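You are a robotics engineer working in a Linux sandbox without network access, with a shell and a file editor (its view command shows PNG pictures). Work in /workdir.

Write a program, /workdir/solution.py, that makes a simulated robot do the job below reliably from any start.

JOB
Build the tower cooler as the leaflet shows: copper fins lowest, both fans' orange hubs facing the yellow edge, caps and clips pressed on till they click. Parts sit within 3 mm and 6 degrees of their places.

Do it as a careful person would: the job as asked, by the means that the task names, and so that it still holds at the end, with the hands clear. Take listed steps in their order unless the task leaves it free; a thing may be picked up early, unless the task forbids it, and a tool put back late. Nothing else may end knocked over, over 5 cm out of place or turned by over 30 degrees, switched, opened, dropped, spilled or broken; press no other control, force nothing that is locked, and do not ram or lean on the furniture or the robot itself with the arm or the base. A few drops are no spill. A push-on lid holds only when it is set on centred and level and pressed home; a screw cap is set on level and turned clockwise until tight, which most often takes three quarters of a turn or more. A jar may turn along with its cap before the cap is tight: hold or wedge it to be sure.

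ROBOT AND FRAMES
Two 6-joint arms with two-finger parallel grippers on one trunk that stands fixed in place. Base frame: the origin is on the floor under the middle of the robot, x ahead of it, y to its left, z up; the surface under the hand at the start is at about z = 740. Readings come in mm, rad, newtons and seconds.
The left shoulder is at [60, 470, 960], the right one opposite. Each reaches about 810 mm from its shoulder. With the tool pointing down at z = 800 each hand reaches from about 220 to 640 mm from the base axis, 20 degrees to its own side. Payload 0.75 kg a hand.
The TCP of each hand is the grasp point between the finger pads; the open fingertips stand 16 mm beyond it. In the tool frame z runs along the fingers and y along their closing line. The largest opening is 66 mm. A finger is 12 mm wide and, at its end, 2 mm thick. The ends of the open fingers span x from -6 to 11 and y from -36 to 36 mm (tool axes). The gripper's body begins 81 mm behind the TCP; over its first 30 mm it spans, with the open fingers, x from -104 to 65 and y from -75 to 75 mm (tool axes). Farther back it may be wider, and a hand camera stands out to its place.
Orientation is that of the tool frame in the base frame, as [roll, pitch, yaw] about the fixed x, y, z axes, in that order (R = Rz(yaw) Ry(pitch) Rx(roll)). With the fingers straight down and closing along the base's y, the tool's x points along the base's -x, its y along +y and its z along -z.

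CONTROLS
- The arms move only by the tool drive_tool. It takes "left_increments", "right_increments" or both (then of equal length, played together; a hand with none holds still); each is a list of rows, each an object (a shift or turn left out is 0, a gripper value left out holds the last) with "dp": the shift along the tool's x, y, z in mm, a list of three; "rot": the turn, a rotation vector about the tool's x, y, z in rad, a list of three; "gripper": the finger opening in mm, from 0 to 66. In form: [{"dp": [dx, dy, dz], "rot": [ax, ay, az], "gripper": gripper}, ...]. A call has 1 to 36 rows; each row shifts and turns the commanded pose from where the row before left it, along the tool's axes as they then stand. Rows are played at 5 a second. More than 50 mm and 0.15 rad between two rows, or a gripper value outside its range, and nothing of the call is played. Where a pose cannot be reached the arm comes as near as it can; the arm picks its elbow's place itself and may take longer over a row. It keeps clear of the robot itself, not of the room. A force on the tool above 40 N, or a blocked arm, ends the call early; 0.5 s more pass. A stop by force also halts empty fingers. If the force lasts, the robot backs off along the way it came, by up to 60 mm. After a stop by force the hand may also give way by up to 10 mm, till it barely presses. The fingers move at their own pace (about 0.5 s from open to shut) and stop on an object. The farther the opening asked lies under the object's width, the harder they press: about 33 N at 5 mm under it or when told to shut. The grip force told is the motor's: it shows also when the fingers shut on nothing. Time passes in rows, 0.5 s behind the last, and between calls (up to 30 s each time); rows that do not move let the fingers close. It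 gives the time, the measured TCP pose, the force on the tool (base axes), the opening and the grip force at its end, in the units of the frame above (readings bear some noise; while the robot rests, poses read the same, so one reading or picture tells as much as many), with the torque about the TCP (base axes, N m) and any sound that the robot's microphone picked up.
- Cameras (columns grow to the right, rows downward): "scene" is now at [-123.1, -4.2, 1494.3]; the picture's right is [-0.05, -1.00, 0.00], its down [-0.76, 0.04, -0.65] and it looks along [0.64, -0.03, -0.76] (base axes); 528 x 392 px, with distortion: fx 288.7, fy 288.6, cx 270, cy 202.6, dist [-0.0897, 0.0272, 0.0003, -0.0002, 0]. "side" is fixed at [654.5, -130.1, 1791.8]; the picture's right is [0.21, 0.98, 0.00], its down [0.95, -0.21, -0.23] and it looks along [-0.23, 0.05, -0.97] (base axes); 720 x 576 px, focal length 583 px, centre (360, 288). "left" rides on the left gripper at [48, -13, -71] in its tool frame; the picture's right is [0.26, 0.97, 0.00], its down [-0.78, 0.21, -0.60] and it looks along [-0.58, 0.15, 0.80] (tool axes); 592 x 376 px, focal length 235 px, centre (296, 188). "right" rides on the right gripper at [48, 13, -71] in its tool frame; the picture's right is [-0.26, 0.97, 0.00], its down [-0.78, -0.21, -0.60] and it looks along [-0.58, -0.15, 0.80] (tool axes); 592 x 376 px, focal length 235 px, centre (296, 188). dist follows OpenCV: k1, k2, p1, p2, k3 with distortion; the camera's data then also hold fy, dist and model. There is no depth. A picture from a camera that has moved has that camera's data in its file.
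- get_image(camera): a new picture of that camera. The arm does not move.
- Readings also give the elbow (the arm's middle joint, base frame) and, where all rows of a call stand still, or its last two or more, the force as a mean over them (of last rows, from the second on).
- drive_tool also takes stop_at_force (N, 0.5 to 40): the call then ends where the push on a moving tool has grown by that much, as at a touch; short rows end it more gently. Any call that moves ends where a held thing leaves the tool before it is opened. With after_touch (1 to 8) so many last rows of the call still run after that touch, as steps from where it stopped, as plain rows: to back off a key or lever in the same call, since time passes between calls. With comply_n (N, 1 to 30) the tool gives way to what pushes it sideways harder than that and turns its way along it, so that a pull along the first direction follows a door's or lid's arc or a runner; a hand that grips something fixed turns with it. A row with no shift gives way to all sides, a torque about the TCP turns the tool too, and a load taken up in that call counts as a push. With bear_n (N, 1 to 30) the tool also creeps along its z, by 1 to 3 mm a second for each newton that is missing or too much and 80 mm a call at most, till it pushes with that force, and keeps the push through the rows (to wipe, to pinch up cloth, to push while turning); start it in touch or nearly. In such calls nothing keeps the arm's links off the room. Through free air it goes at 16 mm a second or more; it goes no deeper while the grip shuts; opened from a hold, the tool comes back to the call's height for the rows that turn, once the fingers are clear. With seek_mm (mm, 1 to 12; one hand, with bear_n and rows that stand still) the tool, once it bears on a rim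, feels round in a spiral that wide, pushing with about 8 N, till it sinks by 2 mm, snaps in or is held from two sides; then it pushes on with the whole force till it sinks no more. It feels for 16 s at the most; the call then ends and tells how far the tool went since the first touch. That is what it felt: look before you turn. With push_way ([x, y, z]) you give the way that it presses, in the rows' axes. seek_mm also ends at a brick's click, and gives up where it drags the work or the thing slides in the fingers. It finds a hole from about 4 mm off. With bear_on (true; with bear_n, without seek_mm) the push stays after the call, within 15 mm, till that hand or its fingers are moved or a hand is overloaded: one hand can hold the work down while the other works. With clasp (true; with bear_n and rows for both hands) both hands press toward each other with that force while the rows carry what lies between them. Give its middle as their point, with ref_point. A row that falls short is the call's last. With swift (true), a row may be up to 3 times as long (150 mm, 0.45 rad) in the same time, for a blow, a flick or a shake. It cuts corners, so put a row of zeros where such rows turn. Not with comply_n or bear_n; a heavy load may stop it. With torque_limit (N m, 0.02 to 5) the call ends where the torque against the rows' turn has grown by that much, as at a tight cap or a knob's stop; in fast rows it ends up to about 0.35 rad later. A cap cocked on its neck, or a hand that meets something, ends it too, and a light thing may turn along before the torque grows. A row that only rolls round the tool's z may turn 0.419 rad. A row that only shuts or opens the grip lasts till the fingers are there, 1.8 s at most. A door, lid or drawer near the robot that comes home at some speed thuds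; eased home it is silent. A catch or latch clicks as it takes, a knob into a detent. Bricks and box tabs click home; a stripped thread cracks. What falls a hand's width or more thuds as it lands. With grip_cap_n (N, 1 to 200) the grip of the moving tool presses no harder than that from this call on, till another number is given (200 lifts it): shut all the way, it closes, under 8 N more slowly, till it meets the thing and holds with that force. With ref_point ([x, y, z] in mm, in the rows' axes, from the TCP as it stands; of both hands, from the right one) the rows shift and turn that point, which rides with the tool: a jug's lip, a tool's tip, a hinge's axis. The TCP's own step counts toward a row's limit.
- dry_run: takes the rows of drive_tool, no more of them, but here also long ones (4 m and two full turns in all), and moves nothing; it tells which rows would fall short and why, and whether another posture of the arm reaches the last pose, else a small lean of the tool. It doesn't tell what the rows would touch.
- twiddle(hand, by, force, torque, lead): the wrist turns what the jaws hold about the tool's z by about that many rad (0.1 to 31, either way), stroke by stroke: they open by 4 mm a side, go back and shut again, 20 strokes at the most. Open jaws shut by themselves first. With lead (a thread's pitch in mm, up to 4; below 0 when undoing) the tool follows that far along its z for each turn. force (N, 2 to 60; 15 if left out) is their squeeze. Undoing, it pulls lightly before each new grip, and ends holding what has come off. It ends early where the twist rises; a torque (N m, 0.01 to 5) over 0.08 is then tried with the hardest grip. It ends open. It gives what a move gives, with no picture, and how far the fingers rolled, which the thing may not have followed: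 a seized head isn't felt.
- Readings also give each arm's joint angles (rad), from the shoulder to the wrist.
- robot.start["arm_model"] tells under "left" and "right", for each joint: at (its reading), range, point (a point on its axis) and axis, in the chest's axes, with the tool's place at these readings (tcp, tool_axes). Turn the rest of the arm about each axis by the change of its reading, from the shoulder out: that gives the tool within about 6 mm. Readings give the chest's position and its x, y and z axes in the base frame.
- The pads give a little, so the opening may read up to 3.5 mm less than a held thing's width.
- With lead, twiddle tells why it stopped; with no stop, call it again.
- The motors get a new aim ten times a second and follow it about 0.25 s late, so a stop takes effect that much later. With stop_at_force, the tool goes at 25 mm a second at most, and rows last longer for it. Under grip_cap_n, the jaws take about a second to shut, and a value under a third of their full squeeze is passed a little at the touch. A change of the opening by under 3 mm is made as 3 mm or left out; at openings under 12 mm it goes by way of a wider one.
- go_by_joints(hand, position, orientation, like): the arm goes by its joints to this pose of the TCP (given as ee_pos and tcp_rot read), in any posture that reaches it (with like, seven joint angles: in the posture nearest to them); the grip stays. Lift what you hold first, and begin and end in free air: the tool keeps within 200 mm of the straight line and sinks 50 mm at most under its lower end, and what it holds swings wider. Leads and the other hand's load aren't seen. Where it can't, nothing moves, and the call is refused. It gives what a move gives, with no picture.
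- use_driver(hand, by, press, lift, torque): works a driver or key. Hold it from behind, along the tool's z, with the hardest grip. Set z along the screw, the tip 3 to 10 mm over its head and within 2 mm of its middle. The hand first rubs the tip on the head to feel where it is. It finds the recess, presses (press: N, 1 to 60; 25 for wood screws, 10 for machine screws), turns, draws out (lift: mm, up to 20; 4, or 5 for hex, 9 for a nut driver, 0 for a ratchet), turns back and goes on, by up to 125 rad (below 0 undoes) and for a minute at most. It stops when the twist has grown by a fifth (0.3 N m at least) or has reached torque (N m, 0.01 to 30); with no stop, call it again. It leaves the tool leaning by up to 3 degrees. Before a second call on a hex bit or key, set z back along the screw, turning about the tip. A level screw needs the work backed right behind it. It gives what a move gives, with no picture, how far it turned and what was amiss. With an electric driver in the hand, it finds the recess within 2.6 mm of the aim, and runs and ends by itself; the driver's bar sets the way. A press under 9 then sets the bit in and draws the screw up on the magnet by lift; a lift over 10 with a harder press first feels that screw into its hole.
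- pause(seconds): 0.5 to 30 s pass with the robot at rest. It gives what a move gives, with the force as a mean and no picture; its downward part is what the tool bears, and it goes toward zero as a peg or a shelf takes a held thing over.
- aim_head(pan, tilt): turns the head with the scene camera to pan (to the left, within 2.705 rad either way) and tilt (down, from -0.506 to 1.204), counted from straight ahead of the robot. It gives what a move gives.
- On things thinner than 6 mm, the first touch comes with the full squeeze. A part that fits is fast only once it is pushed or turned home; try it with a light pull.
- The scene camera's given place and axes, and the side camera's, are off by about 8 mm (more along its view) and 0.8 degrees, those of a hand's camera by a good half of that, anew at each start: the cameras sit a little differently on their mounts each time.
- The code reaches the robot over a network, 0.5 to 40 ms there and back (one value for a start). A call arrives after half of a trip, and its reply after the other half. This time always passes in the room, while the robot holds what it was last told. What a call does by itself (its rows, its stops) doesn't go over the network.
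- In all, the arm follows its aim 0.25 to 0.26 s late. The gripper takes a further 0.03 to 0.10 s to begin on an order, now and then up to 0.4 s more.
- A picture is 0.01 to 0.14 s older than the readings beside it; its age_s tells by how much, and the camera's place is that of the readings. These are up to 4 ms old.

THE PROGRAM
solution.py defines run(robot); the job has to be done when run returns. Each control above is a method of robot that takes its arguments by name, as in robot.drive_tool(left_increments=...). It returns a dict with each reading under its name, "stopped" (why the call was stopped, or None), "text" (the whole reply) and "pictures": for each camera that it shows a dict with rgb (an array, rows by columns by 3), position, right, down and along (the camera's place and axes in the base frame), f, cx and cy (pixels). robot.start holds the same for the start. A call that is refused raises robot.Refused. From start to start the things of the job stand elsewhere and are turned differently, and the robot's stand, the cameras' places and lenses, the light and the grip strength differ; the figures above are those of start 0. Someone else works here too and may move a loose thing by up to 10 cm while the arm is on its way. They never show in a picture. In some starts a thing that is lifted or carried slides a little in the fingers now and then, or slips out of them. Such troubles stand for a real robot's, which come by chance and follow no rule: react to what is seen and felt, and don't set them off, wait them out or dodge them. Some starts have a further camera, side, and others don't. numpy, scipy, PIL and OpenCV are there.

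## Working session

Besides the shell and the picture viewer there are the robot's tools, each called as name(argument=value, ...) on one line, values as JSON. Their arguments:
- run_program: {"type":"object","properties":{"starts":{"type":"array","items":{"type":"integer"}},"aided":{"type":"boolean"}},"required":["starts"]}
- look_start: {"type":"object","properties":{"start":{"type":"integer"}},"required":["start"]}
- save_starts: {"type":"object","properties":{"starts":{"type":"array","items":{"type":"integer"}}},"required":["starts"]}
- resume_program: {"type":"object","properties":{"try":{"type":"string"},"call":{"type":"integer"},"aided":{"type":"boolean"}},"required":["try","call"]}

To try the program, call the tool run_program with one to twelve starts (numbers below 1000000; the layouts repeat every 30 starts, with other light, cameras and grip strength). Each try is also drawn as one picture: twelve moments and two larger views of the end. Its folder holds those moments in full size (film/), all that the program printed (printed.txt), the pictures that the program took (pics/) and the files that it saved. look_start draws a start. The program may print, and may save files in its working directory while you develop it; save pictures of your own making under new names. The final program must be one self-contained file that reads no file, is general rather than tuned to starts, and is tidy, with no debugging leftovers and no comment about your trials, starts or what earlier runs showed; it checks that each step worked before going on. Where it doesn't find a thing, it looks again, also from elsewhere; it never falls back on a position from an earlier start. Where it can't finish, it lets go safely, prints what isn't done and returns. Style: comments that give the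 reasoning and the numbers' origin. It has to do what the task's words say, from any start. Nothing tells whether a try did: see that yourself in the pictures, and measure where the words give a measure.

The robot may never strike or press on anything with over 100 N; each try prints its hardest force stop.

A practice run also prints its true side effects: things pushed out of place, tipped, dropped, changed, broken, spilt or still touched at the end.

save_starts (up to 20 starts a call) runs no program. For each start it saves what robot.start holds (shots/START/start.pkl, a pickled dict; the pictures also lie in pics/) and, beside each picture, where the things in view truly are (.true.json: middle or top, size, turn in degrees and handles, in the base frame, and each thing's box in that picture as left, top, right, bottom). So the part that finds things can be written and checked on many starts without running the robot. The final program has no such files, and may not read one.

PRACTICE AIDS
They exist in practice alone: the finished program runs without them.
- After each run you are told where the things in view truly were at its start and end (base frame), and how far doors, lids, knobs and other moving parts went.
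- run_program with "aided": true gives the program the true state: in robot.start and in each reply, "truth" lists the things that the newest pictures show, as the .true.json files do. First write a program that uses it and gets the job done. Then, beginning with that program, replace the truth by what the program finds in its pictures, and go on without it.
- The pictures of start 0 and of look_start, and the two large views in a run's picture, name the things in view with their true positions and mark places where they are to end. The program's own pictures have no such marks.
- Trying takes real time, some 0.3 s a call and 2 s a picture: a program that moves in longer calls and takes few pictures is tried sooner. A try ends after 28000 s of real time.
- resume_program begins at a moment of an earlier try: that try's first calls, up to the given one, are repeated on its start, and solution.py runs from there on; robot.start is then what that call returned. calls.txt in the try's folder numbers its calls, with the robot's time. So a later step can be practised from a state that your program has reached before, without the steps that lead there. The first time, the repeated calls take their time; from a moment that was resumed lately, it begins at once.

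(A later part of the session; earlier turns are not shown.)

```bash
cd /workdir && cat src/l_fitting.py src/m_job.py src/z_run.py
```

```text
# ======================================================================================
# Fitting a part to the tower.  The rods' pointed tips catch a hole from 1.5 mm off, and the
# pockets' sloping rims a fan from 2 mm off.  The arm gives by about 1 mm for each newton,
# so aiming some millimetres past a rim is a gentle way to feel whether the load got by it.
# ======================================================================================
NUDGES = [(0, 0), (0, 0), (1.3, 0), (-1.3, 0), (0, 1.3), (0, -1.3)]     # a fresh look first, then a little aside


class Fitter(Hauler):
    def vantage(self, arm, T, point):
        """The pose near T from which the camera, looking past the load, best fixes this point of the tower."""
        picture, best = copy.copy(arm.picture), (np.inf, T)
        lever = np.c_[np.eye(3), np.cross(np.eye(3), point)][:2]
        for aside in lattice((0, 25, 60, 100), (-75, -50, -25, 0, 25, 50, 75), (0, 30)):
            pose = shift(*aside[0] * unit(T[:3, 0] * (1, 1, 0)) + aside[1] * T[:3, 1] + aside[2] * UP) @ T
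            if not arm.reaches(pose, 3):
                continue
            picture.camera = pose @ arm.mount
            e = picture.edges_of(self.tower, self.core.pose, [(SHAPES[arm.load.kind], pose @ arm.grasp)])
            if len(e) > 40:
                J = picture.linearise(e, self.core.pose)[2]
                variance = inv(J.T @ (J * e[:, 13:]) / 9 + np.diag(np.array([10, 10, 1.5, 0.004, 0.004, 0.1]) ** -2.0))
                doubt = np.trace(lever @ variance @ lever.T) + (0.004 * norm(aside)) ** 2
                if doubt < best[0]:
                    best = doubt, pose
        print("   vantage %.2f" % np.sqrt(best[0]), offset(T, best[1])[:3])
        return best[1]

    def seated(self, arm, seat):
        """The hand's pose with its load on this seat."""
        return self.core.pose @ seat @ inv(arm.grasp)

    def height_over(self, arm, T):
        return (arm.pose @ arm.grasp - T @ arm.grasp)[2, 3]

    def take_aim(self, arm, seat, entry):
        """Look at the load and the tower from over the place where they first meet, `entry` above the seat."""
        self.other(arm).park()
        arm.travel(self.vantage(arm, shift(z=entry + 18) @ self.seated(arm, seat), seat[:3, 3] + entry * UP))
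        picture = self.regard_load(arm)
        if not self.measure(picture, self.core, 10, (-4, 0, 4), [(SHAPES[arm.load.kind], arm.pose @ arm.grasp)], least=0.45):
            raise self.lose(self.core)

    def hover(self, arm, T, entry):
        """Come down to just over `entry`.  Ever smaller steps keep the joints' friction on one side,
        so that each step can correct the last."""
        for height in (16, 11, 8, 6, 4.5, 3, 2):
            arm.move(shift(z=entry + height) @ T, pace=15)
            miss = (arm.pose @ arm.grasp - T @ arm.grasp)[:3, 3]
            if height <= 6 and norm(miss[:2]) < 0.5:
                break
        print("   hover h", height, "miss", miss - entry * UP)

    def sinks(self, arm, T, height, slack):
        """Lower the load to this height over pose T; whether it gets within `slack` of it."""
        arm.move(shift(z=height) @ T, pace=5 if self.height_over(arm, T) - height < 25 else 10, free=False)
        print("   sinks to %.1f: %.1f" % (height, self.height_over(arm, T)), (offset(T, arm.pose) * (1, 1, 0, 57, 57, 57))[[0, 1, 3, 4, 5]], arm.clicked)
        return self.height_over(arm, T) < height + slack

    def thread(self, arm, seat):
        """Slide a plate down the six rods."""
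        entry = ROD_TOP - seat[2, 3]
        for nudge in NUDGES:
            self.take_aim(arm, seat, entry)
            T = self.seated(arm, seat @ shift(*nudge))
            self.hover(arm, T, entry)
            if self.sinks(arm, T, entry - 9, 4.5) and (self.sinks(arm, T, -3, 6.5) or self.sinks(arm, T, -10, 13.5)):
                return
            arm.move(shift(z=entry + 18) @ T, pace=10)
        raise Trouble("the %s does not go onto the rods" % arm.load.kind)

    def stir(self, arm, T, force, radius):
        """Bear down from the present height over pose T and circle, which lets a load slide off a slope or a ledge."""
        T, k = shift(z=(arm.pose - T)[2, 3]) @ T, np.arange(13)
        places = radius * np.minimum(1, (12 - k) / 4)[:, None] * np.c_[np.cos(k * np.pi / 4), np.sin(k * np.pi / 4)]
        arm.follow([arm.joints_for(shift(*place) @ T) for place in places], free=False, press=force)

    def works_down(self, arm, T, force, radius, height):
        """Stir for as long as the load keeps sinking; whether it gets down to this height over pose T."""
        stalls = 0
        while stalls < 2:
            before = self.height_over(arm, T)
            self.stir(arm, T, force, radius + stalls)
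            print("   stir %.1f -> %.1f" % (before, self.height_over(arm, T)), (arm.pose - T)[:2, 3], arm.reply[arm.side + "_force"], arm.clicked)
            if self.height_over(arm, T) < height:
                return True
            stalls += before - self.height_over(arm, T) < 1
        return False

    def creep(self, arm, T, height):
        """Lower the load toward this height over pose T, in steps so small that a contact does not
        push the hand aside; how far above it the load stays."""
        before, now = np.inf, self.height_over(arm, T)
        while now > height + 1 and before - now > 0.8:
            arm.move(shift(z=max(now - 4, height - 1)) @ T, pace=5, free=False)
            before, now = now, self.height_over(arm, T)
        print("   hop %.1f" % now, (inv(self.core.pose) @ arm.pose @ arm.grasp)[:2, 3], arm.reply[arm.side + "_force"])
        return now - height

    def slot(self, arm, seat):
        """Lower a fan into its pocket.  It keeps clear of the packs, whose edges would catch it, steps
        inward to miss the pocket's rim, and then outward to miss the deck's edge."""
        def place(outward):
            return self.seated(arm, shift(along, (outward + aside) * np.sign(seat[1, 3])) @ seat)

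        entry, rim = STACK_TOP - seat[2, 3], POCKET_DEPTH
        for tries in ([(0, 0), (0, 1.2), (1.5, 0), (-1.5, 0)], [(0, 0), (0, -1.2), (3, 0), (-3, 0)]):
            along = aside = 0
            self.take_aim(arm, seat, entry)
            self.hover(arm, place(3.5), entry)
            for along, aside in tries if self.sinks(arm, place(3.5), entry - 10, 5) else ():
                self.hover(arm, place(2.5), rim)
                arm.move(shift(z=rim - 0.5) @ place(0.5), pace=5, free=False)
                if self.creep(arm, place(0.3), rim - 4) < 1.8:
                    arm.move(shift(z=rim - 4) @ place(1.8), free=False)
                    if self.creep(arm, place(1.8), 0) < 3 or self.works_down(arm, place(1.8), 4, 1.5, 3):
                        # A fan that rests on a corner swings in the fingers and only seems to sink.
                        self.regard_load(arm)
                        if lean(arm.pose @ arm.grasp) < 4 * DEG:
                            return
            arm.move(shift(z=entry + 18) @ place(3.5), pace=12)
        raise Trouble("the fan does not go into its pocket")

    def push(self, arm, T, forces):
        """Push straight down over pose T with each force in turn, until there is a click."""
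        for force in forces:
            if arm.clicked or abs(arm.reply[arm.side + "_force"][2]) > 33:      # the robot stops itself at 40 N
                break
            q = arm.joints_for(shift(z=(arm.pose - T)[2, 3]) @ T)
            lead = arm.strain(q, -force * UP)
            arm.drive([q - sag(q) + lead + np.clip(lead / 0.01, -1, 1) * PLAY] * 2)
            print("   push", force, (arm.pose - T)[:3, 3], arm.reply[arm.side + "_force"], arm.opening, arm.clicked)
        arm.relax()

    def snap_on(self, arm, seat):
        """Put a cap or a clip on its rod, and push as hard as the pads' friction allows."""
        entry = ROD_TOP - seat[2, 3]
        first = entry + 5 * (arm.load.kind == "clip")       # its legs meet the fans before that
        arm.clicked = False
        for nudge in NUDGES:
            self.take_aim(arm, seat, first)
            T = self.seated(arm, seat) @ shift(*nudge)
            self.hover(arm, T, first)
            self.sinks(arm, T, entry - 3, 0)
            # A cap that is pushed while it sits on the rod's point cocks; a clip is kept square by its legs.
            if self.works_down(arm, T, 3, 1.5, 3.5) or arm.clicked or arm.load.kind == "clip":
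                self.push(arm, T, (6, 9, 12, 14))
                if arm.clicked or self.height_over(arm, T) < 4:
                    return
            arm.move(shift(z=first + 18) @ T, pace=10)
        raise Trouble("the %s does not go onto its rod" % arm.load.kind)

    def press_home(self, arm, kind, seat):
        """Press on the top with the shut fingertips.  Their lower corner goes on the middle, or the part would cock."""
        pose, T = self.core.pose @ seat, self.seated(arm, seat)
        corner = min(carry(T, [TIP + (x, 0, 0.057 * x) for x in (-4.5, 4.5)]), key=lambda point: point[2])
        T = shift(*np.r_[pose[:2, 3], corners_of(kind, pose)[:, 2].max()] - corner) @ T
        self.other(arm).park()
        arm.travel(shift(z=22) @ T, grip=0)
        self.hover(arm, T, 3)
        arm.move(T, pace=4, free=False)
        self.push(arm, T, (6, 10, 14, 18, 22, 26, 30))
        arm.move(shift(z=22) @ T)

    def tug(self, arm, seat):
        """Grip the part on its rod and pull lightly; whether it is fast.  If not, push it on afresh."""
        T = self.core.pose @ seat @ inv(arm.held)
        arm.move(shift(z=25) @ T, grip=arm.hold.width + 9)
        self.hover(arm, T, 0)
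        arm.move(shift(z=0.5) @ T, free=False)
        arm.set_grip(0)
        T = arm.pose
        arm.move(shift(z=5.5) @ T, pace=3, free=False)
        rise = (arm.pose - T)[2, 3]
        print("   tug", rise, arm.opening, arm.reply[arm.side + "_force"])
        if rise > 2.5:
            self.works_down(arm, T, 3, 1, 2)
        self.push(arm, T, (6, 9, 12, 14))
        arm.set_grip(arm.hold.width + 9)
        arm.move(shift(z=25) @ T)
        return rise < 2

    def views_of_seat(self, arm, kind, seat):
        """Pictures of a seat: from where the hand has let go, and then from the sides.  Only its face shows how a fan stands."""
        pose = self.core.pose @ seat
        arm.travel(arm.drawn_in(shift(z=ROD_TOP - seat[2, 3] + 20) @ self.seated(arm, seat)), floor=TABLE + ROD_TOP + 18)
        if kind != "fan":
            yield self.look(arm)
        inward = heading(self.core.pose, 1) + np.pi * (seat[1, 3] > 0)
        for aside in (0, 0.7, -0.7):
            looker = min(self.arms, key=lambda arm: abs(wrap(inward + aside - np.arctan2(*(pose[:2, 3] - arm.shoulder[:2])[::-1]))))
            yield self.view(looker, corners_of(kind, pose).mean(0), 190, inward + aside)

    def over_seat(self, arm, kind, seat):
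        """Look for a part on its seat, above it, or (a fan) with one end on the pocket's wall; a sighting, or None."""
        places = [shift(z=rise) for rise in np.arange(0, POCKET_DEPTH + 4 if kind == "fan" else ROD_TOP - seat[2, 3] + 4, 5)]
        if kind == "fan":
            places += [shift(end * x, 0, 7) @ turn(y=-end * swing * DEG) for end in (-1, 1) for x, swing in ((3, 6), (5, 11), (12, 11), (22, 13))]
        for picture in filter(None, self.views_of_seat(arm, kind, seat)):
            self.measure(picture, self.core, 8, (0,), [(SHAPES[kind], self.core.pose @ seat)])
            home, screens = self.core.pose @ seat, [(self.tower, self.core.pose)]
            fits = [picture.fit(SHAPES[kind], home @ place, (2, 1.5, 2.5, 0.03, 0.03, 0.02), screens=screens) for place in places]
            fit = max(fits, key=lambda fit: fit.share + 0.1 * (fit is fits[0]))
            print("   over_seat", kind, round(fit.share, 2), round(fit.seen), fits.index(fit), offset(home, fit.pose) * (1, 1, 1, 57, 57, 57))
            if fit.share > 0.55 and (fit.pose - home)[2, 3] > -5:       # lower down it would be the layer below
                return Sighting(picture, kind, fit, screens)
        return None

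    def is_on(self, arm, part, seat, felt):
        """Whether a part that has left the hand is on its seat; if not, it is loose again.  What was
        felt to go on is doubted only if it is seen elsewhere."""
        def near():
            home = self.core.pose @ seat
            print("   near", offset(home, part.pose) * (1, 1, 1, 57, 57, 57))
            return (norm(middle(part) - centre_of(part.kind, home)) < (4.5 if part.kind == "fan" or not felt else 7)
                    and (part.kind != "fan" or norm(offset(home, part.pose)[3:]) < 5 * DEG))

        sighting = self.over_seat(arm, part.kind, seat)
        if sighting is None:
            if self.find_again(part, everywhere=not felt):
                return False
            if not felt:
                raise Failure("a %s has been dropped and cannot be found" % part.kind)
            return True
        part.lay(sighting.pose, False)
        if near() and sighting.hub > -0.3:
            return True
        # One picture tells a distance poorly.
        if part.kind != "cap" and (near() if self.examine(part, sighting) else felt):
            return True
        self.loose.append(part)
        return False


# ======================================================================================
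# The job.  These are the leaflet's steps, each with its seat on the core.
# ======================================================================================
STEPS = ([("cradle", shift(z=BLOCK_TOP))]
         + [(kind, shift(z=BLOCK_TOP + CRADLE_DECK + LAYER * k)) for k, kind in enumerate(["copper"] * 2 + ["aluminium"] * 4 + ["cover"])]
         + [("cap", shift(x, y, SOCKET_SEAT)) for x, y in PIPES]
         + [("fan", shift(0, y, BLOCK_TOP + POCKET_FLOOR)) for y in (-POCKET_Y, POCKET_Y)]
         + [("clip", shift(x, y, SOCKET_SEAT)) for x, y in POSTS])


class Builder(Fitter):
    def fit_part(self, kind, seat):
        """Fetch a part, put it on, and check it.  Only then does it count as part of the tower."""
        turns = {"fan": (0,), "cap": range(0, 360, 15)}.get(kind, (0, 180))     # those that make no difference
        arm, goal = self.fetch(kind, [(0, self.core.pose @ seat @ turn(z=a * DEG)) for a in turns], ROD_TOP - seat[2, 3] + 22)
        part, seat, felt = arm.load, inv(self.core.pose) @ goal, True
        try:
            {"cap": self.snap_on, "clip": self.snap_on, "fan": self.slot}.get(kind, self.thread)(arm, seat)
        except Trouble:
            if arm.holds_on() or norm((arm.pose @ arm.grasp - self.core.pose @ seat)[:2, 3]) > 40:
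                raise
            felt = False        # it slipped out over the tower, and may have fallen into place
        part.pose = self.core.pose @ seat
        self.lost.append(part)
        self.let_go(arm, 8)
        on = (kind in ("cap", "clip") and arm.clicked) or self.is_on(arm, part, seat, felt)
        self.lost.remove(part)
        if not on:
            return
        self.add_to_tower(kind, seat)
        if kind in ("cap", "clip"):
            for _ in range(3):
                if not arm.clicked:
                    self.press_home(arm, kind, seat)
                if arm.clicked or self.tug(arm, seat) or arm.clicked:
                    return
            print("A %s is on its rod but does not click." % kind)

    def withdraw(self):
        """After trouble: note what has slipped away, and draw empty hands back."""
        for arm in self.arms:
            part, arm.load = arm.load, None
            if part is not None:
                arm.set_grip(0)
                if arm.holds_on():
                    arm.load = part
                    continue
                part.pose = arm.pose @ arm.grasp
                self.lost.append(part)
            elif arm.grip == 0 and arm.opening > 1:
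                arm.set_grip(min(WIDEST, arm.opening + 10))
            if norm((arm.pose - self.other(arm).pose)[:3, 3]) < 150:
                arm.move(arm.drawn_in(arm.pose @ shift(z=-60)), pace=15)
            elif arm.lowest(arm.pose) < CRUISE - 10:
                arm.move(arm.raised(arm.pose), pace=15)

    def unload(self):
        """Set down what is still in hand, as nearly upright as the grip allows, and if possible not
        where a lost part may have got to."""
        unsure = sum((footprint(part.kind, part.pose, 100) for part in self.lost), NOWHERE)
        for arm in self.arms:
            for reserved in (unsure, NOWHERE):
                for tilt in (0, 10, 90, 100, 180):
                    if arm.load is not None:
                        spots = self.handy_spots(arm.load, on_mat(arm.load.kind, tilt), reserved, arm)
                        _, goal = self.best_goal(arm, arm.grasp, arm.hold.width, spots, 25)
                        if goal is not None:
                            self.put(arm, goal)
            if arm.load is not None:
                raise Failure("there is no room to set the %s down" % arm.load.kind)

    def recover(self):
        """Get back to a state in which the hands are empty, and all parts' places are known and fit for a grip."""
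        self.withdraw()
        self.unload()
        for _ in range(15):
            for part in sorted(self.lost, key=lambda part: part is not self.core):
                if not self.find_again(part):
                    raise Failure("a %s cannot be found" % part.kind)
                self.lost.remove(part)
                self.sited &= part is not self.core
            awkward = [part for part in self.loose if part.awkward]
            if not awkward:
                return
            self.set_right(awkward[0])
        raise Failure("a %s has fallen and cannot be set right" % awkward[0].kind)

    def build(self):
        self.survey()
        for number, (kind, seat) in enumerate(STEPS):
            self.do_step(number, kind, seat)

    def do_step(self, number, kind, seat):
        for attempt in range(12):
            try:
                if attempt or self.lost:
                    self.recover()
                if not self.sited:
                    self.site_core()
                if len(self.built) == number:
                    self.fit_part(kind, seat)
                if len(self.built) > number:
                    return
            except Trouble as trouble:
                print("Once more, as %s." % trouble)
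        raise Failure("the %s could not be put on" % kind)

    def stand_back(self):
        self.withdraw()
        self.unload()
        for arm in self.arms:
            arm.park()


def run(robot):
    builder = Builder(robot)
    for action in (builder.build, builder.stand_back):
        try:
            action()
        except (Failure, Trouble, robot.Refused) as failure:
            print("Stopped, as %s." % failure)
    left = [kind for kind, _ in STEPS[len(builder.built):]]
    print("Not put on: %s." % ", ".join(left) if left else "The cooler is built.")
```

```bash
cd /workdir && cat src/f_sight.py
```

```text
# ======================================================================================
# Sighting parts anywhere in a picture: colours propose, edges decide.
# ======================================================================================
MAT = np.array([83.0, 142.0, 148.0])    # the mat's usual colour serves as the white balance


@functools.lru_cache(1)
def colours(picture):
    """Masks by name.  Hue is in degrees, saturation runs to 1 and value to 255."""
    def split(rgb):
        h, s, v = cv2.split(cv2.cvtColor(rgb, cv2.COLOR_RGB2HSV))
        return h, s, v, (h > 165) & (h < 200) & (s > 0.3) & (v > 50) & (picture.blind == 0)

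    rgb = picture.image
    mat = split(rgb)[3]
    if mat.sum() > 1500:
        rgb = (rgb * MAT / np.median(rgb[mat], axis=0)).astype(np.float32)
    h, s, v, mat = split(rgb)
    warmth = (rgb[..., 0] - rgb[..., 2]) / (v + 1)
    copper = (h >= 11) & (h < 34) & (s > 0.38) & (v > 45)
    dark = (v < 55) | ((v < 110) & (s < 0.3))
    return {"mat": mat, "copper": copper, "dark": dark, "frame": dark | copper,
            "red": ((h > 340) | (h < 11)) & (s > 0.35) & (v > 45),
            "yellow": (h > 38) & (h < 75) & (s > 0.42) & (v > 110),
            "blue": (h > 208) & (h < 245) & (s > 0.42) & (v > 55),
            "pale": (v > 125) & (s < 0.25) & (warmth < 0.1)}


def ring(x, y, z):
    points = lattice(np.linspace(-x, x, 6), np.linspace(-y, y, 5), z)
    return points[(np.abs(points[:, 0]) == x) | (np.abs(points[:, 1]) == y)]


def plate_paint(colour):
    return [(colour, True, lattice((-34, -25, -8, 8, 25, 34), (-16, -5, 5, 16), PLATE)), (colour, False, ring(47, 29, 4))]


# For each kind: (colour, whether it must be there or must not, points in the part's frame).
PAINT = {
    "copper": plate_paint("copper"), "aluminium": plate_paint("pale"), "cover": plate_paint("blue"),
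    "cradle": [("pale", True, lattice((-38, -10, 10, 38), (-45, -18, 18, 45), 17)), ("pale", False, ring(53, 60, 11))],
    "core": [("copper", True, lattice((-32, 0, 32), (-13, 13), BLOCK_TOP)),
             ("yellow", True, lattice(np.linspace(-54, 54, 7), -51.5, 16)),
             ("dark", True, lattice((-57, 57), (-38, 34, 47), 16))],
    "fan": [("frame", True, np.vstack([lattice((-35, -18, 0, 18, 35), (-8, 8), 78), lattice((-35, 35), (-8, 8), (4, 14, 66))])),
            ("frame", False, np.vstack([ring(46, 18, 82), ring(46, 18, 0)]))],
    "clip": [("red", True, np.vstack([lattice(0, np.linspace(-47, 47, 7), 20), lattice(0, 0, (4, 8, 12))])),
             ("red", False, np.vstack([lattice(0, (-45, -25, 0, 25, 45), 33), lattice(0, (-30, -18, 18, 30), 6)]))]}
# How each kind is found lying: packs lie on pegs in a tray, a clip on its side, where the
# socket props it up by 6 degrees.  Each is (pose, turn after which it looks the same).
RESTS = {"copper": (shift(z=TABLE + 15), np.pi), "aluminium": (shift(z=TABLE + 15), np.pi),
         "cover": (shift(z=TABLE), np.pi), "cradle": (shift(z=TABLE), np.pi), "core": (shift(z=TABLE), 2 * np.pi),
         "fan": (shift(z=TABLE), np.pi), "clip": (shift(z=TABLE + 10) @ turn(y=96 * DEG), 2 * np.pi)}
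# And how else it may lie after a fall.
TUMBLES = {"fan": [(turn(x=90 * DEG), np.pi / 2)], "clip": [(np.eye(4), np.pi), (turn(y=np.pi), np.pi)],
           "cradle": [(turn(x=np.pi), np.pi), (turn(x=90 * DEG), 2 * np.pi), (turn(y=90 * DEG), 2 * np.pi)],
           **dict.fromkeys(("copper", "aluminium", "cover"), [(turn(x=90 * DEG), np.pi)])}
Lie = collections.namedtuple("Lie", "rest period paint")
# The least share of edges and agreement of colours at which a sighting is believed.
PROOF = {"core": (0.66, 0.7), "cradle": (0.73, 0.72), "copper": (0.76, 0.8), "aluminium": (0.75, 0.82),
         "cover": (0.75, 0.8), "fan": (0.65, 0.7), "clip": (0.64, 0.82)}
BENCH = lattice(np.arange(170, 800, 4), np.arange(-640, 520, 4), 0)


def painted(picture, patches, pose, slides=np.zeros((1, 3))):
    """For each slide of the pose, how well each patch agrees; what is out of sight counts half."""
    scores = []
    for colour, wanted, points in patches:
        pixels = picture.project(carry(pose, points) + slides[:, None])
        scores.append(np.where(picture.shows(pixels), picture.at(colours(picture)[colour], pixels) == wanted, 0.5).mean(1))
    return np.array(scores)


def lies_of(kind):
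    """The ways in which a part can lie, the usual one first."""
    lies, inside = [Lie(*RESTS[kind], PAINT[kind])], PAINT[kind][0]
    for axes, period in TUMBLES.get(kind, ()):
        x, y, z = np.ptp(corners_of(kind, axes), axis=0) / 2
        rest = shift(*(TABLE + z) * UP - centre_of(kind, axes)) @ axes
        around = np.vstack([ring(x + 6, y + 6, height) for height in (TABLE, TABLE + 2 * z)])
        lies.append(Lie(rest, period, [inside, (inside[0], False, carry(inv(rest), around))]))
    return lies


def proposals(picture, lie, least, places):
    """Poses at these places at which the colours look like a part that lies this way, best first."""
    (colour, _, points), found = lie.paint[0], []
    pixels = picture.project(places + (0, 0, carry(lie.rest, points)[:, 2].max()))
    seeds = places[picture.shows(pixels) & picture.at(cv2.dilate(colours(picture)[colour].astype(np.uint8), np.ones((3, 3))) > 0, pixels)]
    for yaw in np.arange(0, lie.period - 0.01, 10 * DEG):
        pose = turn(z=yaw) @ lie.rest
        middle = shift(*-carry(pose, points).mean(0)[:2]) @ pose
        slides = seeds[painted(picture, [(colour, True, points[::3])], middle, seeds)[0] > 0.65]
        scores = painted(picture, lie.paint, middle, slides)
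        good = (scores[0] > 0.7) & (scores.min(0) > 0.45) & (scores.mean(0) > least)
        found += [(score, slide, middle) for score, slide in zip(scores.mean(0)[good], slides[good])]
    found.sort(key=lambda item: -item[0])
    kept = []
    for score, slide, middle in found:
        if len(kept) < 7 and all(norm(slide - other) > 24 for other, _ in kept):
            kept.append((slide, shift(*slide) @ middle))
    return [pose for _, pose in kept]


def turned(pose, angle, about=(0, 0, 0)):
    """The pose turned about the vertical through one of its points."""
    pivot = carry(pose, about)
    return shift(*pivot) @ turn(z=angle) @ shift(*-pivot) @ pose


def sighted(picture, kind, lie, tumbled=False, places=BENCH):
    """Fits for the parts of a kind that the picture shows well.  What has tumbled may lie higher
    or lower than it should, or lean on something."""
    shape, (least_share, least_paint), found = SHAPES[kind], PROOF[kind], []
    spread, tilts = (8, 15, 8, 0.15, 0.15, 0.15) if kind == "clip" else (15, 15, 8, 0.03, 0.03, 0.15), [(0, 0)]
    if tumbled:
        spread, least_paint = (15, 15, 15, 0.25, 0.25, 0.25), least_paint - 0.08
        tilts += [(0.3, 0), (-0.3, 0), (0, 0.25), (0, -0.25)]
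    for pose in proposals(picture, lie, least_paint - 0.04, places):
        pivot = pose @ inv(lie.rest) @ shift(*centre_of(kind, lie.rest))
        starts = [pivot @ turn(*tilt, a * DEG) @ inv(pivot) @ pose for a in (-8, 0, 8) for tilt in tilts]
        fit = picture.find(shape, starts, 7, spread, keep=1 + len(tilts))
        if tumbled:
            fit = picture.fit(shape, fit.pose, spread)
        in_view = fit.seen / picture.edges_of(shape, fit.pose, whole=True)[:, 13].sum()
        if fit.share > least_share and in_view > 0.55 and painted(picture, lie.paint, fit.pose).mean() > least_paint:
            found.append(fit)
    return found


def distinct(fits, place):
    """The fits, best first, less those whose place(pose) is that of a better one."""
    fits = sorted(fits, key=lambda fit: -fit.share)
    return [fit for k, fit in enumerate(fits) if all(norm(place(fit.pose) - place(better.pose)) > 22 for better in fits[:k])]


def parts_in(picture):
    """(kind, fit) for all that lies as usual."""
    return ([(kind, fit) for kind in PROOF for fit in distinct(sighted(picture, kind, lies_of(kind)[0]), lambda pose: pose[:3, 3])]
            + [("cap", fit) for fit in caps_in(picture)])


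def caps_in(picture, grounds=()):
    """Fits for the pale blobs of a cap's size, on the bench or on one of the grounds (shape, pose).
    Each pins down only the line of sight."""
    pale = colours(picture)["pale"].astype(np.uint8)
    count, labels, stats, middles = cv2.connectedComponentsWithStats(pale)
    thickness = cv2.distanceTransform(pale, cv2.DIST_L2, 5)
    found = []
    for i in np.flatnonzero(stats[1:, cv2.CC_STAT_AREA] > 10) + 1:
        x, y, w, h, area = stats[i]
        place = picture.on_plane(middles[i], TABLE + 12)
        for shape, pose in grounds:
            ray = np.linspace(picture.eye, place, 200)
            hits = ray[shape.depth(carry(inv(pose), ray - 10 * UP)) > 0]
            place = hits[0] if len(hits) else place
        sight = place - picture.eye
        scale = sight @ picture.camera[:3, 2] / picture.focal                 # mm per pixel
        size = area * scale ** 2 * (unit(sight) @ picture.camera[:3, 2])      # a cap shows 113 to 180 square mm
        radius = thickness[y:y + h, x:x + w][labels[y:y + h, x:x + w] == i].max() * scale
        if (65 < size < 300 and radius > 3.8 and area > 0.5 * w * h and picture.shows(np.array([[x, y], [x + w, y + h]])).all()
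                and (place[:2] > BENCH[0, :2]).all() and (place[:2] < BENCH[-1, :2]).all()):
            info = np.zeros((6, 6))
            info[:3, :3] = (np.eye(3) - np.outer(unit(sight), unit(sight))) / (1.0 + scale) ** 2
            found.append(Fit(shift(*place - 10 * UP), info, 0.8, 1.0))
    return found


def tilt_of(pose):
    """Degrees: 0 for what is upright, 90 for what lies on its side, 180 for what is upside down."""
    return 90 * round(lean(pose) / (90 * DEG))


def cap_at(place, tilt, yaw=0.0):
    """The pose of a cap with its middle at this place."""
    return shift(*place) @ turn(z=yaw) @ turn(y=tilt * DEG) @ shift(z=-6)


def on_mat(kind, tilt):
    """How a part rests on the mat, upright or with this tilt."""
    if kind == "cap":
        return cap_at((0, 0, TABLE + 6), tilt)
    return shift(z=TABLE + 7.7) @ turn(y=96 * DEG) if kind == "clip" and tilt else shift(z=TABLE)


def grounded(kind, pose):
    """The pose with the lowest face square on the mat, if it is within 15 degrees and 8 mm of that; else None."""
    up = pose[2, :3]
    square = pose @ turn(*np.cross(np.sign(up) * (np.abs(up) > np.cos(15 * DEG)), up))
    square = shift(*(centre_of(kind, pose) - centre_of(kind, square))[:2], TABLE - corners_of(kind, square)[:, 2].min()) @ square
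    near = np.abs(up).max() > np.cos(15 * DEG) and abs(centre_of(kind, square) - centre_of(kind, pose))[2] < 8
    return square if near and kind != "clip" else None


def cap_merit(picture, fit):
    """From above, a cap on its side is nearly a square.  But its highlights run along its
    axis, and its open end is dark."""
    pose, eye = fit.pose, carry(inv(fit.pose), picture.eye) - (0, 0, 6)
    facing = unit(eye)[2]
    grey = picture.image.sum(2)
    side = carry(pose, 6 * unit(eye * (1, 1, 0)) + lattice((-2, 0, 2), (-2, 0, 2), (3, 5, 7, 9)))
    axis = unit(picture.project(side[0] + pose[:3, 2]) - picture.project(side[0]))
    slopes = np.stack([picture.at(slope, picture.project(side)).sum(1) for slope in picture.slopes], 1)
    stripes = 1 - 2 * ((slopes @ axis) ** 2).sum() / ((slopes ** 2).sum() + 1) if abs(facing) < 0.7 else 0.0
    end = 12.3 * (facing > 0)
    centre = picture.at(grey, picture.project(carry(pose, lattice((-1, 1), (-1, 1), end)))).mean()
    rim = picture.at(grey, picture.project(carry(pose, np.c_[circle(0, 0, 4.4), np.full(20, end)]))).mean()
    hole = np.clip((0.85 - centre / (rim + 1)) / 0.15, -1, 1) if abs(facing) > 0.4 else 0.0
    return fit.share + 0.12 * min(stripes, 0.3) - 0.1 * np.sign(facing) * hole


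def cap_near(picture, expected, reach):
    """The fit of a cap near the expected one, however it lies."""
    shape, place, fits = SHAPES["cap"], carry(expected, (0, 0, 6)), []
    yaw = heading(expected, 1) - np.pi / 2
    for tilt, turns in ((0, 1), (180, 1), (90, 12)):
        spread = (8, 8, 8, 0.3 if tilt == 90 else 0.01, 0.01, 0.01)
        for pose in picture.search(shape, [cap_at(place, tilt, yaw + k * np.pi / 6) for k in range(turns)], reach, keep=1 + turns):
            fits.append(picture.fit(shape, pose, spread, (2.5, 1.5, 1.2)))
    fit = max(fits, key=lambda fit: cap_merit(picture, fit) + 0.06 * (fit.pose[:3, 2] @ expected[:3, 2] > 0.8))
    # So small a thing tells its distance badly, but it rests as expected, on the mat, or on a plate 8 mm thick.
    pixel, tilt, yaw = picture.project(carry(fit.pose, (0, 0, 6))), tilt_of(fit.pose), heading(fit.pose, 1) - np.pi / 2
    spread = (0.3, 5, 5, 0.1, 0.01, 0.01) if tilt == 90 else (5, 5, 0.3, 0.01, 0.01, 0.01)
    fits = [picture.fit(shape, cap_at(picture.on_plane(pixel, z), tilt, yaw), spread, (1.5, 1.2)) for z in (place[2], TABLE + 6, TABLE + 14)]
    print("   heights", [round(fit.share, 2) for fit in fits], round(place[2] - TABLE - 6))
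    return max(fits, key=lambda fit: fit.share + 0.04 * (fit is fits[0]))


def hub_vote(picture, pose, screens):
    """Positive if this fan's orange hub is on its -y face, negative if on the other; 0 if the
    picture cannot tell."""
    eye = carry(inv(pose), picture.eye) - (0, 0, 40)
    side = np.sign(eye[1])
    facing = (abs(eye[1]) - 12.5) / norm(eye)
    points = carry(pose, lattice((-5, 0, 5), 12 * side, (35, 40, 45)))
    pixels = picture.project(points)
    hidden = any(shape.hides(carry(inv(T), picture.eye), carry(inv(T), points)).any() for shape, T in screens)
    if facing < 0.15 or hidden or not picture.shows(pixels).all():
        return 0.0
    orange = picture.at(colours(picture)["copper"], pixels).mean()
    return -side * facing * (2 * orange - 0.5)
```

```bash
cd /workdir && cat src/i_plan.py
```

```text
# ======================================================================================
# Planning: which hand takes a part, and how.  An upright tool is best.  Swinging the tips
# outward (pitch) gains up to 150 mm of reach; a grip askew turns the part as the fingers shut.
# ======================================================================================
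TIP_HALF_WIDTH = 5.0
GENTLE = (0, 8, 15, 22, -10, -20)                       # degrees of pitch for putting a part on
ANY_PITCH = GENTLE + (29, 35, 40, 45, 50, 55, -30, -40)
STEEP = (45, 40, -40)                                   # the most that keeps the hand's body off the mat
ROLL = np.arange(0, 64, 9) * DEG                        # so far the hand turns with a part that it rolls up,
TIP_UP = np.array([73, 83, 93]) * DEG                   # and then it only draws the part's top along
Way = collections.namedtuple("Way", "cost part arm grip goal blockers")


class Hold:
    """A place to pinch a part: a frame with the fingertips at its origin, the closing line along
    y and the hand along z.  Only a `true` hold is good enough for putting the part on."""

    def __init__(self, frame, width, cost=0.0, skews=(0,), true=False, spare=14.0, beyond=0.0, circular=False):
        self.frame, self.width, self.cost, self.skews, self.true = frame, width, cost, skews, true
        self.spare = spare          # how much wider the fingers open
        self.beyond = beyond        # how far pitched tips pass the place
        self.circular = circular    # whether every skew is as good as none


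OVER_BAR = Hold(shift(z=17.5) @ turn(z=90 * DEG), 10, true=True)      # a clip from above


def holds(part):
    askew, lying = (0, 12, -12, 24, -24, 34, -34), turn(y=-90 * DEG)
    if part.kind == "core":     # low down, or a pull would tip it: the copper block, a tab, a pair of rods or one rod
        found = [Hold(shift(x, 0, z), 39, abs(x) / 3, spare=16) for x, z in ((0, 23), (12, 22), (-12, 22), (22, 21), (-22, 21), (30, 21), (-30, 21))]
        found += [Hold(shift(x, 0, 17.5), 23.6, 20, spare=16) for x in (-53, 53)]
        found += [Hold(shift(0, y, 36) @ turn(z=90 * DEG), 40, 20, spare=10, beyond=5) for y in (-12, 12)]
        return found + [Hold(shift(x, y, 34) @ turn(z=np.arctan2(y, x) + a * DEG), 6, 25, spare=9, beyond=5)
                        for x, y in PIPES + POSTS for a in (-70, -50, -25, 0, 25, 50, 70)]
    if part.kind == "fan":
        return [Hold(shift(x, 0, 72), 25, abs(x), askew + (46, -46), x == 0, 20) for x in (0, 15, -15, 28, -28)]
    if part.kind == "cap":
        return [{0: Hold(shift(z=4), 12, 0, range(-90, 90, 15), True, circular=True),
                 90: Hold(shift(4.8, 0, 6) @ lying, 12, beyond=1.5),
                 180: Hold(shift(z=8.3) @ turn(y=np.pi), 12, 0, range(0, 360, 20), circular=True)}[tilt_of(part.pose)]]
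    if part.kind == "clip":
        if tilt_of(part.pose) == 0:
            return [OVER_BAR]
        across = lying @ turn(z=90 * DEG)       # the bar beside the socket, the bar with the socket, or the socket
        return ([Hold(shift(3, y, 19.35) @ across, 9.3, 5 + abs(abs(y) - 33), askew + (46, -46), True) for y in (-33, 33, -27, 27, -39, 39)]
                + [Hold(shift(3, 0, 12) @ across, 24, 0, askew[:3]), Hold(shift(3, 0, 6) @ lying, 12, 25, askew[:5]),
                   Hold(shift(2, 0, 2) @ lying, 12, 35, askew[:5])])
    floor = POCKET_FLOOR if part.kind == "cradle" else 0.0
    found = [Hold(shift(x, 0, floor + 2), 44.1, abs(x), askew, abs(x) < 20) for x in (0, 12, -12, 27, -27)]
    if part.kind == "cradle":   # or one of its walls
        found += [Hold(shift(0, y, floor + 3), 3, 45, askew + (46, -46)) for y in (-49.5, 49.5)]
        found += [Hold(shift(x, y, floor + 3) @ turn(z=90 * DEG), 3.6, 55, askew[:3]) for x in (-42.3, 42.3) for y in (-35, 35)]
    return found


class Grip:
    """A hold with a turn of the hand.  `tool` is the hand's pose in the part's frame as the
    fingers shut, and `held` the part's pose in the tool frame afterwards."""

    def __init__(self, hold, flip, pitch=0.0, skew=0.0):
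        self.hold, self.pitch, self.skew = hold, pitch, 0.0 if hold.circular else skew
        frame = hold.frame @ shift(hold.beyond * np.sign(pitch) * np.cos(flip), 0, TIP_HALF_WIDTH * abs(np.sin(pitch)))
        self.tool = frame @ pointing_down(flip + skew, pitch) @ shift(*-TIP)
        self.held = inv(frame @ pointing_down(flip, pitch) @ shift(*-TIP))
        self.opening = min(WIDEST, hold.width / np.cos(self.skew) + 2 * TIP_HALF_WIDTH * abs(np.tan(self.skew)) + hold.spare)


def grips(part, pitches, true):
    """(cost, grip), cheapest first."""
    options = [(hold.cost + abs(pitch) * (1 + (pitch < 0) / 4) + 1.5 * abs(skew) * (not hold.circular), hold, flip, pitch, skew)
               for hold in holds(part) if hold.true or not true
               for skew in hold.skews if hold.circular or not true or abs(skew) <= 12
               for flip in (0, np.pi) for pitch in pitches]
    options.sort(key=lambda option: option[0])
    return ((cost, Grip(hold, flip, pitch * DEG, skew * DEG)) for cost, hold, flip, pitch, skew in options)


def posture_cost(arm, T):
    """A stretched arm or a wrist near its stops leaves little room for corrections."""
    q = arm.joints_for(T)
    return max(0.0, arm.stretch(T) - REACH + 25) / 3 + 2 * abs(q[5]) + 10 * max(0.0, abs(q[5]) - 2.3) + 3 * abs(q[3])


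def can_work(arm, T, rise):
    """Whether the hand gets to a pose and straight up from it."""
    return arm.reaches(T, 6) and arm.reaches(shift(z=rise) @ T, 4) and abs(arm.joints_for(T)[5] - arm.joints_for(shift(z=rise) @ T)[5]) < 1


def ground_points(kind, pose):
    """Points about 12 mm apart under a part that lies square to the axes."""
    corners = corners_of(kind, pose)
    return lattice(*(np.linspace(a, b, int((b - a) / 12) + 2) for a, b in zip(corners.min(0)[:2], corners.max(0)[:2])), 0)


def half_size(kind, pose):
    """A level frame on the mat under a part's middle, and the part's half length and half width in it."""
    frame = shift(*centre_of(kind, pose)[:2], TABLE) @ turn(z=heading(pose, level_axis(pose)))
    return frame, np.abs(carry(inv(frame), corners_of(kind, pose))).max(0) * (1, 1, 0)


def pushed(kind, pose, point, stroke):
    """Where a part ends if a point of it is pushed along.  The friction under it is taken to act
    on a ring at the mean distance of its underside from its middle."""
    frame, half = half_size(kind, pose)
    centre, spread, move = frame[:3, 3], half @ half / 3.5, np.eye(4)
    for _ in range(8):
        pivot = carry(move, centre)
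        lever = np.cross(UP, carry(move, point) - pivot)
        spin = lever @ stroke / 8 / (spread + lever @ lever)
        move = shift(*pivot + stroke / 8 - spin * lever) @ turn(z=spin) @ shift(*-pivot) @ move
    return move @ pose


def lies_on(upper, lower):
    """Whether lifting one part would disturb another.  Between two that only touch, a small
    or a higher one counts as the upper."""
    def rank(part):
        return part.kind in ("cap", "clip"), middle(part)[2]

    if "core" in (upper.kind, lower.kind) or norm(upper.pose[:3, 3] - lower.pose[:3, 3]) > 130 or rank(upper) <= rank(lower):
        return False
    points = carry(upper.pose, SHAPES[upper.kind].edges[:, :3])
    return any(SHAPES[lower.kind].depth(carry(inv(lower.pose), points - rise * UP)).max() > 0 for rise in (4, 10, 20))


class Planner(Bench):
    def in_the_way(self, T, opening, but=None, margin=2.0, under=()):
        """The parts that the hand would touch on coming down to pose T; None if it would touch the
        bench, or if its body would come low over things that are not known."""
        points, body = carry(T, hand_points(opening)), carry(T, HAND_BODY)
        unknown = ~self.mat[cells(body[body[:, 2] < TABLE + 26])]
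        if points[:, 2].min() < TABLE - 1.5 or body[:, 2].min() < TABLE + 9 or unknown.sum() > 0.1 * len(unknown):
            return None
        touched = []
        for part in self.standing(but):
            near = points[(norm(points[:, :2] - part.pose[:2, 3], axis=1) < 95) & (points[:, 2] < CRUISE)]
            near = np.vstack([near + rise * UP for rise in (0, 5, 12)])
            if len(near) and self.shape_of(part).depth(carry(inv(part.pose), near)).max() > (1.0 if part in under else -margin):
                touched.append(part)
        return touched

    def lying_on(self, part):
        return [p for p in self.loose if p is not part and lies_on(p, part)]

    def picks(self, arm, part, pitches=ANY_PITCH, true=False, limit=14):
        """The arm's cheapest ways to take a part: (cost, grip, parts to clear away first)."""
        found, shape = [], self.shape_of(part)
        if norm(part.pose[:2, 3] - arm.shoulder[:2]) > REACH + HAND:
            return found
        under = [p for p in self.loose if p is not part and lies_on(part, p)] + [self.core] * int(part.pose[2, 3] > TABLE + 20)
        for cost, grip in grips(part, pitches, true):
            T = part.pose @ grip.tool
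            if (not can_work(arm, T, 25) or shape.depth(carry(grip.tool, hand_points(grip.opening))).max() > -1.0
                    or (part is self.core and not clears_rods(grip.tool, grip.opening))):
                continue
            blockers = self.in_the_way(T, grip.opening, part, under=under)
            if blockers is not None and not set(blockers) & {self.core, *under}:
                failures = sum(norm(offset(tool, grip.tool) * (1, 1, 1, 20, 20, 20)) < 8 for tool in part.failed)
                found.append((cost + posture_cost(arm, T) + 80 * len(blockers) + 25 * failures, grip, blockers))
                if sum(not blockers for _, _, blockers in found) >= limit:
                    break
        return sorted(found, key=lambda pick: pick[0])

    def best_goal(self, arm, held, width, goals, rise, part=None, bound=np.inf):
        """Of the goals (cost, pose), cheapest first, the best for a part held this way: (cost, pose)."""
        best, tool = (bound, None), inv(held)
        for cost, goal in goals:
            T = goal @ tool
            if cost >= best[0]:
                break
            if T[2, 2] < -0.55 and can_work(arm, T, rise) and cost + posture_cost(arm, T) < best[0]:
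                if self.in_the_way(T, width + 6, part, 0.3) == []:
                    best = cost + posture_cost(arm, T), goal
        return best

    def plan(self, part, goals, rise, pitches=ANY_PITCH, true=False):
        """The cheapest way to bring a part to one of the goals, or None."""
        best, way = np.inf, None
        for arm in self.arms:
            for cost, grip, blockers in self.picks(arm, part, pitches, true, 40 if true else 14):
                more, goal = self.best_goal(arm, grip.held, grip.hold.width, goals, rise, part, best - cost)
                if goal is not None:
                    best, way = cost + more, Way(cost + more, part, arm, grip, goal, blockers)
        return way

    def best_push(self, arm, part, cost_at, height=2.0):
        """The push, this high above the mat, that lowers cost_at(the part's pose) most; or None.  The fingertips' lower
        corner goes beside the part, or into one of its holes.  In place of a grip, this way has the hand's two poses."""
        frame, half = half_size(part.kind, part.pose)
        inward, room = unit((arm.shoulder - frame[:3, 3]) * (1, 1, 0)), self.room([part])
        contacts = [(carry(frame, (normal + along * np.cross(UP, normal)) * half + height * UP), -frame[:3, :3] @ normal, (9, 15))
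                    for normal in np.array([(1, 0, 0), (0, 1, 0), (-1, 0, 0), (0, -1, 0)]) for along in (-0.8, 0, 0.8)]
        if part.kind not in ("fan", "clip", "cap") and not part.awkward:
            deck = CRADLE_DECK if part.kind == "cradle" else PLATE
            contacts += [(carry(part.pose, (x, y, deck - 3.5)), inward, (0,)) for x, y in PIPES + POSTS]
        best = Way(cost_at(part.pose) - 4, *[None] * 5)
        for (point, way, backs), stroke in itertools.product(contacts, (70, 50, 30, 15)):
            pose = pushed(part.kind, part.pose, point, stroke * way)
            cost = cost_at(pose) if room[cells(corners_of(part.kind, pose))].min() > 3 else np.inf
            for back, pitch in itertools.product(backs, np.array((0, 29, 35, 40, 44, 48)) * DEG):
                T = pointing_down(np.arctan2(-inward[1], -inward[0]), pitch) @ shift(*-TIP - (TIP_HALF_WIDTH, 0, 0))
                start, end = shift(*point - back * way) @ T, shift(*point + stroke * way) @ T
                if cost < best.cost and (back or pitch) and can_work(arm, start, 25) and arm.reaches(end, 3):
                    near = self.in_the_way(start, 0, None if back else part), self.in_the_way(end, 0, part)
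                    if None not in near and not {part, self.core} & {*near[0], *near[1]}:
                        way_there = Way(cost + 5 * len(near[0] + near[1]), part, arm, (start, end), pose, near[0] + near[1])
                        best = min(best, way_there, key=lambda option: option.cost)
        return best if best.part and corners_of(part.kind, part.pose)[:, 2].min() < TABLE + 4 else None

    def push_into_reach(self, part):
        """The push that does most to bring a grip within reach, or None."""
        arm, tools = self.nearest_arm(middle(part)), [Grip(hold, flip, 45 * DEG).tool for hold in holds(part) for flip in (0, np.pi)]
        return self.best_push(arm, part, lambda pose: min(arm.stretch(pose @ tool) for tool in tools))

    def best_roll(self, part, pose, room):
        """The best way to roll a part that lies flat at this pose up onto an edge, or None.  In place of
        a grip, it has the frame of that edge and the hand's poses in it."""
        (frame, half), top = half_size(part.kind, pose), corners_of(part.kind, pose)[:, 2].max()
        thickness, ways = 25 if part.kind == "fan" else 22, []
        for quarter, flip, pitch, arm in itertools.product(range(4), (0, np.pi), (0, 12, 24, 35, -15), self.arms):
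            width, length = np.roll(half[:2], quarter)
            edge = shift(z=top - thickness - TABLE) @ frame @ turn(z=quarter * np.pi / 2) @ shift(y=-length)
            # One fingertip goes 8 mm down the side, and the other as far across the top as it can.
            hand = shift(0, -31.5, TIP_HALF_WIDTH * abs(np.sin(pitch * DEG))) @ pointing_down(flip, pitch * DEG) @ shift(*-TIP)
            hands = [turn(x=angle) @ shift(0, 2 * length, thickness - 8) @ turn(x=-7.3 * DEG - max(angle - ROLL[-1], 0)) @ hand
                     for angle in (*ROLL, *TIP_UP)]
            poses = [edge @ T for T in hands]
            if (can_work(arm, poses[0], 35) and all(arm.reaches(T, 10) for T in poses)
                    and np.abs(np.diff([arm.joints_for(T) for T in poses], axis=0)).max() < 0.6):
                near = [self.in_the_way(T, WIDEST, part) for T in poses]
                landing = room[cells(carry(edge, lattice(np.linspace(-width, width, 5), (-10, -20, -32), 0)))].min()
                if None not in near and self.core not in sum(near, []) and landing > 0:
                    near, failures = list(set(sum(near, []))), sum(norm(offset(T, poses[0])) < 15 for T in part.failed)
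                    cost = abs(pitch) + length + max(posture_cost(arm, T) for T in poses) + 80 * len(near) + 25 * failures
                    ways.append(Way(cost, part, arm, (edge, hands), None, near))
        return min(ways, key=lambda way: way.cost, default=None)

    def push_to_roll(self, part):
        """The push that does most to bring a part that lies flat to where it can be rolled, or None.
        That takes some room, and a place within 480 mm of a shoulder."""
        room, stretch = self.room([part]), np.min([norm((BENCH - arm.shoulder)[:, :2], axis=1) for arm in self.arms], axis=0)
        drawbacks = np.maximum(stretch - 480, 0) + np.maximum(330 - BENCH[:, 0], 0) + 3 * np.maximum(85 - room.ravel(), 0)

        def cost_at(pose):
            roll = self.best_roll(part, pose, room)
            return roll.cost if roll else 300 + (drawbacks + norm((BENCH - centre_of(part.kind, pose))[:, :2], axis=1) / 2).min()

        return min(filter(None, (self.best_push(arm, part, cost_at, 15) for arm in self.arms)), key=lambda way: way.cost, default=None)

    def best_shove(self, part):
        """The best push that knocks a part over the right way or off what it leans on, or None.
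        Its grip is as with best_push."""
        points, room, ways = carry(part.pose, SHAPES[part.kind].edges[:, :3]), self.room([part]), []
        top = points[points[:, 2] > points[:, 2].max() - 6]
        face = part.pose[:3, {"fan": 1, "clip": 0}.get(part.kind, 2)]
        for angle in np.arange(0, 360, 30) * DEG:
            way = np.array([np.cos(angle), np.sin(angle), 0])
            stroke = 30 - ((top - top.mean(0)) @ way).min()
            point = top.mean(0) + (30 - stroke) * way
            point[2] = top[:, 2].max() - 6
            # A cradle has to fall onto its underside.
            falls = -face @ way if part.kind == "cradle" and face[2] > -0.5 else abs(face @ way)
            there = middle(part) + 60 * way
            cost = -200 * falls - 2 * min(room[cells(there)], 70) + min(norm((there - arm.shoulder)[:2]) for arm in self.arms) / 3
            for arm, pitch in itertools.product(self.arms, np.array((0, 20, 35, 45)) * DEG):
                T = pointing_down(np.arctan2(*(point - arm.shoulder)[1::-1]), pitch) @ shift(*-TIP)
                start, end = shift(*point - 16 * way) @ T, shift(*point + stroke * way) @ T
                if can_work(arm, start, 25) and arm.reaches(end, 3):
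                    near = self.in_the_way(start, 0), self.in_the_way(end, 0, part)
                    if None not in near and not {part, self.core} & {*near[0], *near[1]}:
                        failures = sum(norm(offset(T, start)) < 15 for T in part.failed)
                        ways.append(Way(cost + 30 * pitch + 80 * (len(near[0] + near[1]) + failures), part, arm, (start, end),
                                        shift(*40 * way) @ part.pose, near[0] + near[1]))
        return min(ways, key=lambda way: way.cost, default=None)

    # ---- room on the mat
    def room(self, but=(), reserved=NOWHERE):
        """For each cell, the distance to the nearest thing, if the parts in `but` were gone."""
        bare = self.mat.copy()
        for part in but:
            bare |= footprint(part.kind, part.pose, 12 if part.kind in ("fan", "core") else 8)
        for part in self.standing():
            if part not in but:
                bare &= ~footprint(part.kind, part.pose, 12 if part.kind in ("fan", "core") else 0)
        return CELL * cv2.distanceTransform((bare & ~reserved).astype(np.uint8), cv2.DIST_L2, 5)

    def spots(self, part, rest, reserved=NOWHERE):
        """All (cost, pose) at which a part can rest on bare mat; it is better with room around it, and near by."""
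        outline, room, found = ground_points(part.kind, rest), self.room(reserved=reserved), []
        places = lattice(np.arange(270, 620, 10), np.arange(-450, 300, 10), 0)
        for yaw in np.arange(0, 360, 20) * DEG:
            spare, pose = room[cells(places[:, None] + carry(turn(z=yaw), outline))].min(1), turn(z=yaw) @ rest
            costs = 2 * np.maximum(22 - spare, 0) + norm(places[:, :2] - part.pose[:2, 3], axis=1) / 50
            found += [(cost, shift(*place) @ pose) for cost, place in zip(costs[spare >= 8], places[spare >= 8])]
        return found

    def handy_spots(self, part, rest, reserved=NOWHERE, arm=None):
        """The best of those spots that an upright hand (the right one, if none is named) reaches easily."""
        shoulder = (arm or self.arms[1]).shoulder[:2]
        spots = [(cost + max(norm(pose[:2, 3] - shoulder) - 500, 0) / 3, pose) for cost, pose in self.spots(part, rest, reserved)]
        return sorted(spots, key=lambda spot: spot[0])[:900]

    def relay_spots(self, part, finals):
        """The best spots at which one of these (cost, arm, grip) can take a part."""
        spots = self.spots(part, on_mat(part.kind, tilt_of(part.pose)))
        poses = np.array([pose for _, pose in spots]).reshape(-1, 4, 4)
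        first = self.nearest_arm(part.pose[:3, 3])
        base = np.maximum(norm(poses[:, :2, 3] - first.shoulder[:2], axis=1) - 540, 0) / 3 + [cost for cost, _ in spots]
        options, goals = [], {}
        for cost, arm, grip in finals:
            stretch = norm((poses @ grip.tool @ (0, 0, -HAND, 1))[:, :3] - arm.shoulder, axis=1)
            options += [(cost + base[k] + max(stretch[k] - REACH + 40, 0) / 2, k, arm, grip) for k in np.flatnonzero(stretch < REACH - 15)]
        for cost, k, arm, grip in sorted(options, key=lambda option: option[0])[:3000]:
            T = poses[k] @ grip.tool
            if len(goals) < 300 and k not in goals and arm.reaches(T, 20) and self.in_the_way(T, grip.opening, part, 5) == []:
                goals[k] = cost + posture_cost(arm, T), poses[k]
        return sorted(goals.values(), key=lambda goal: goal[0])
```

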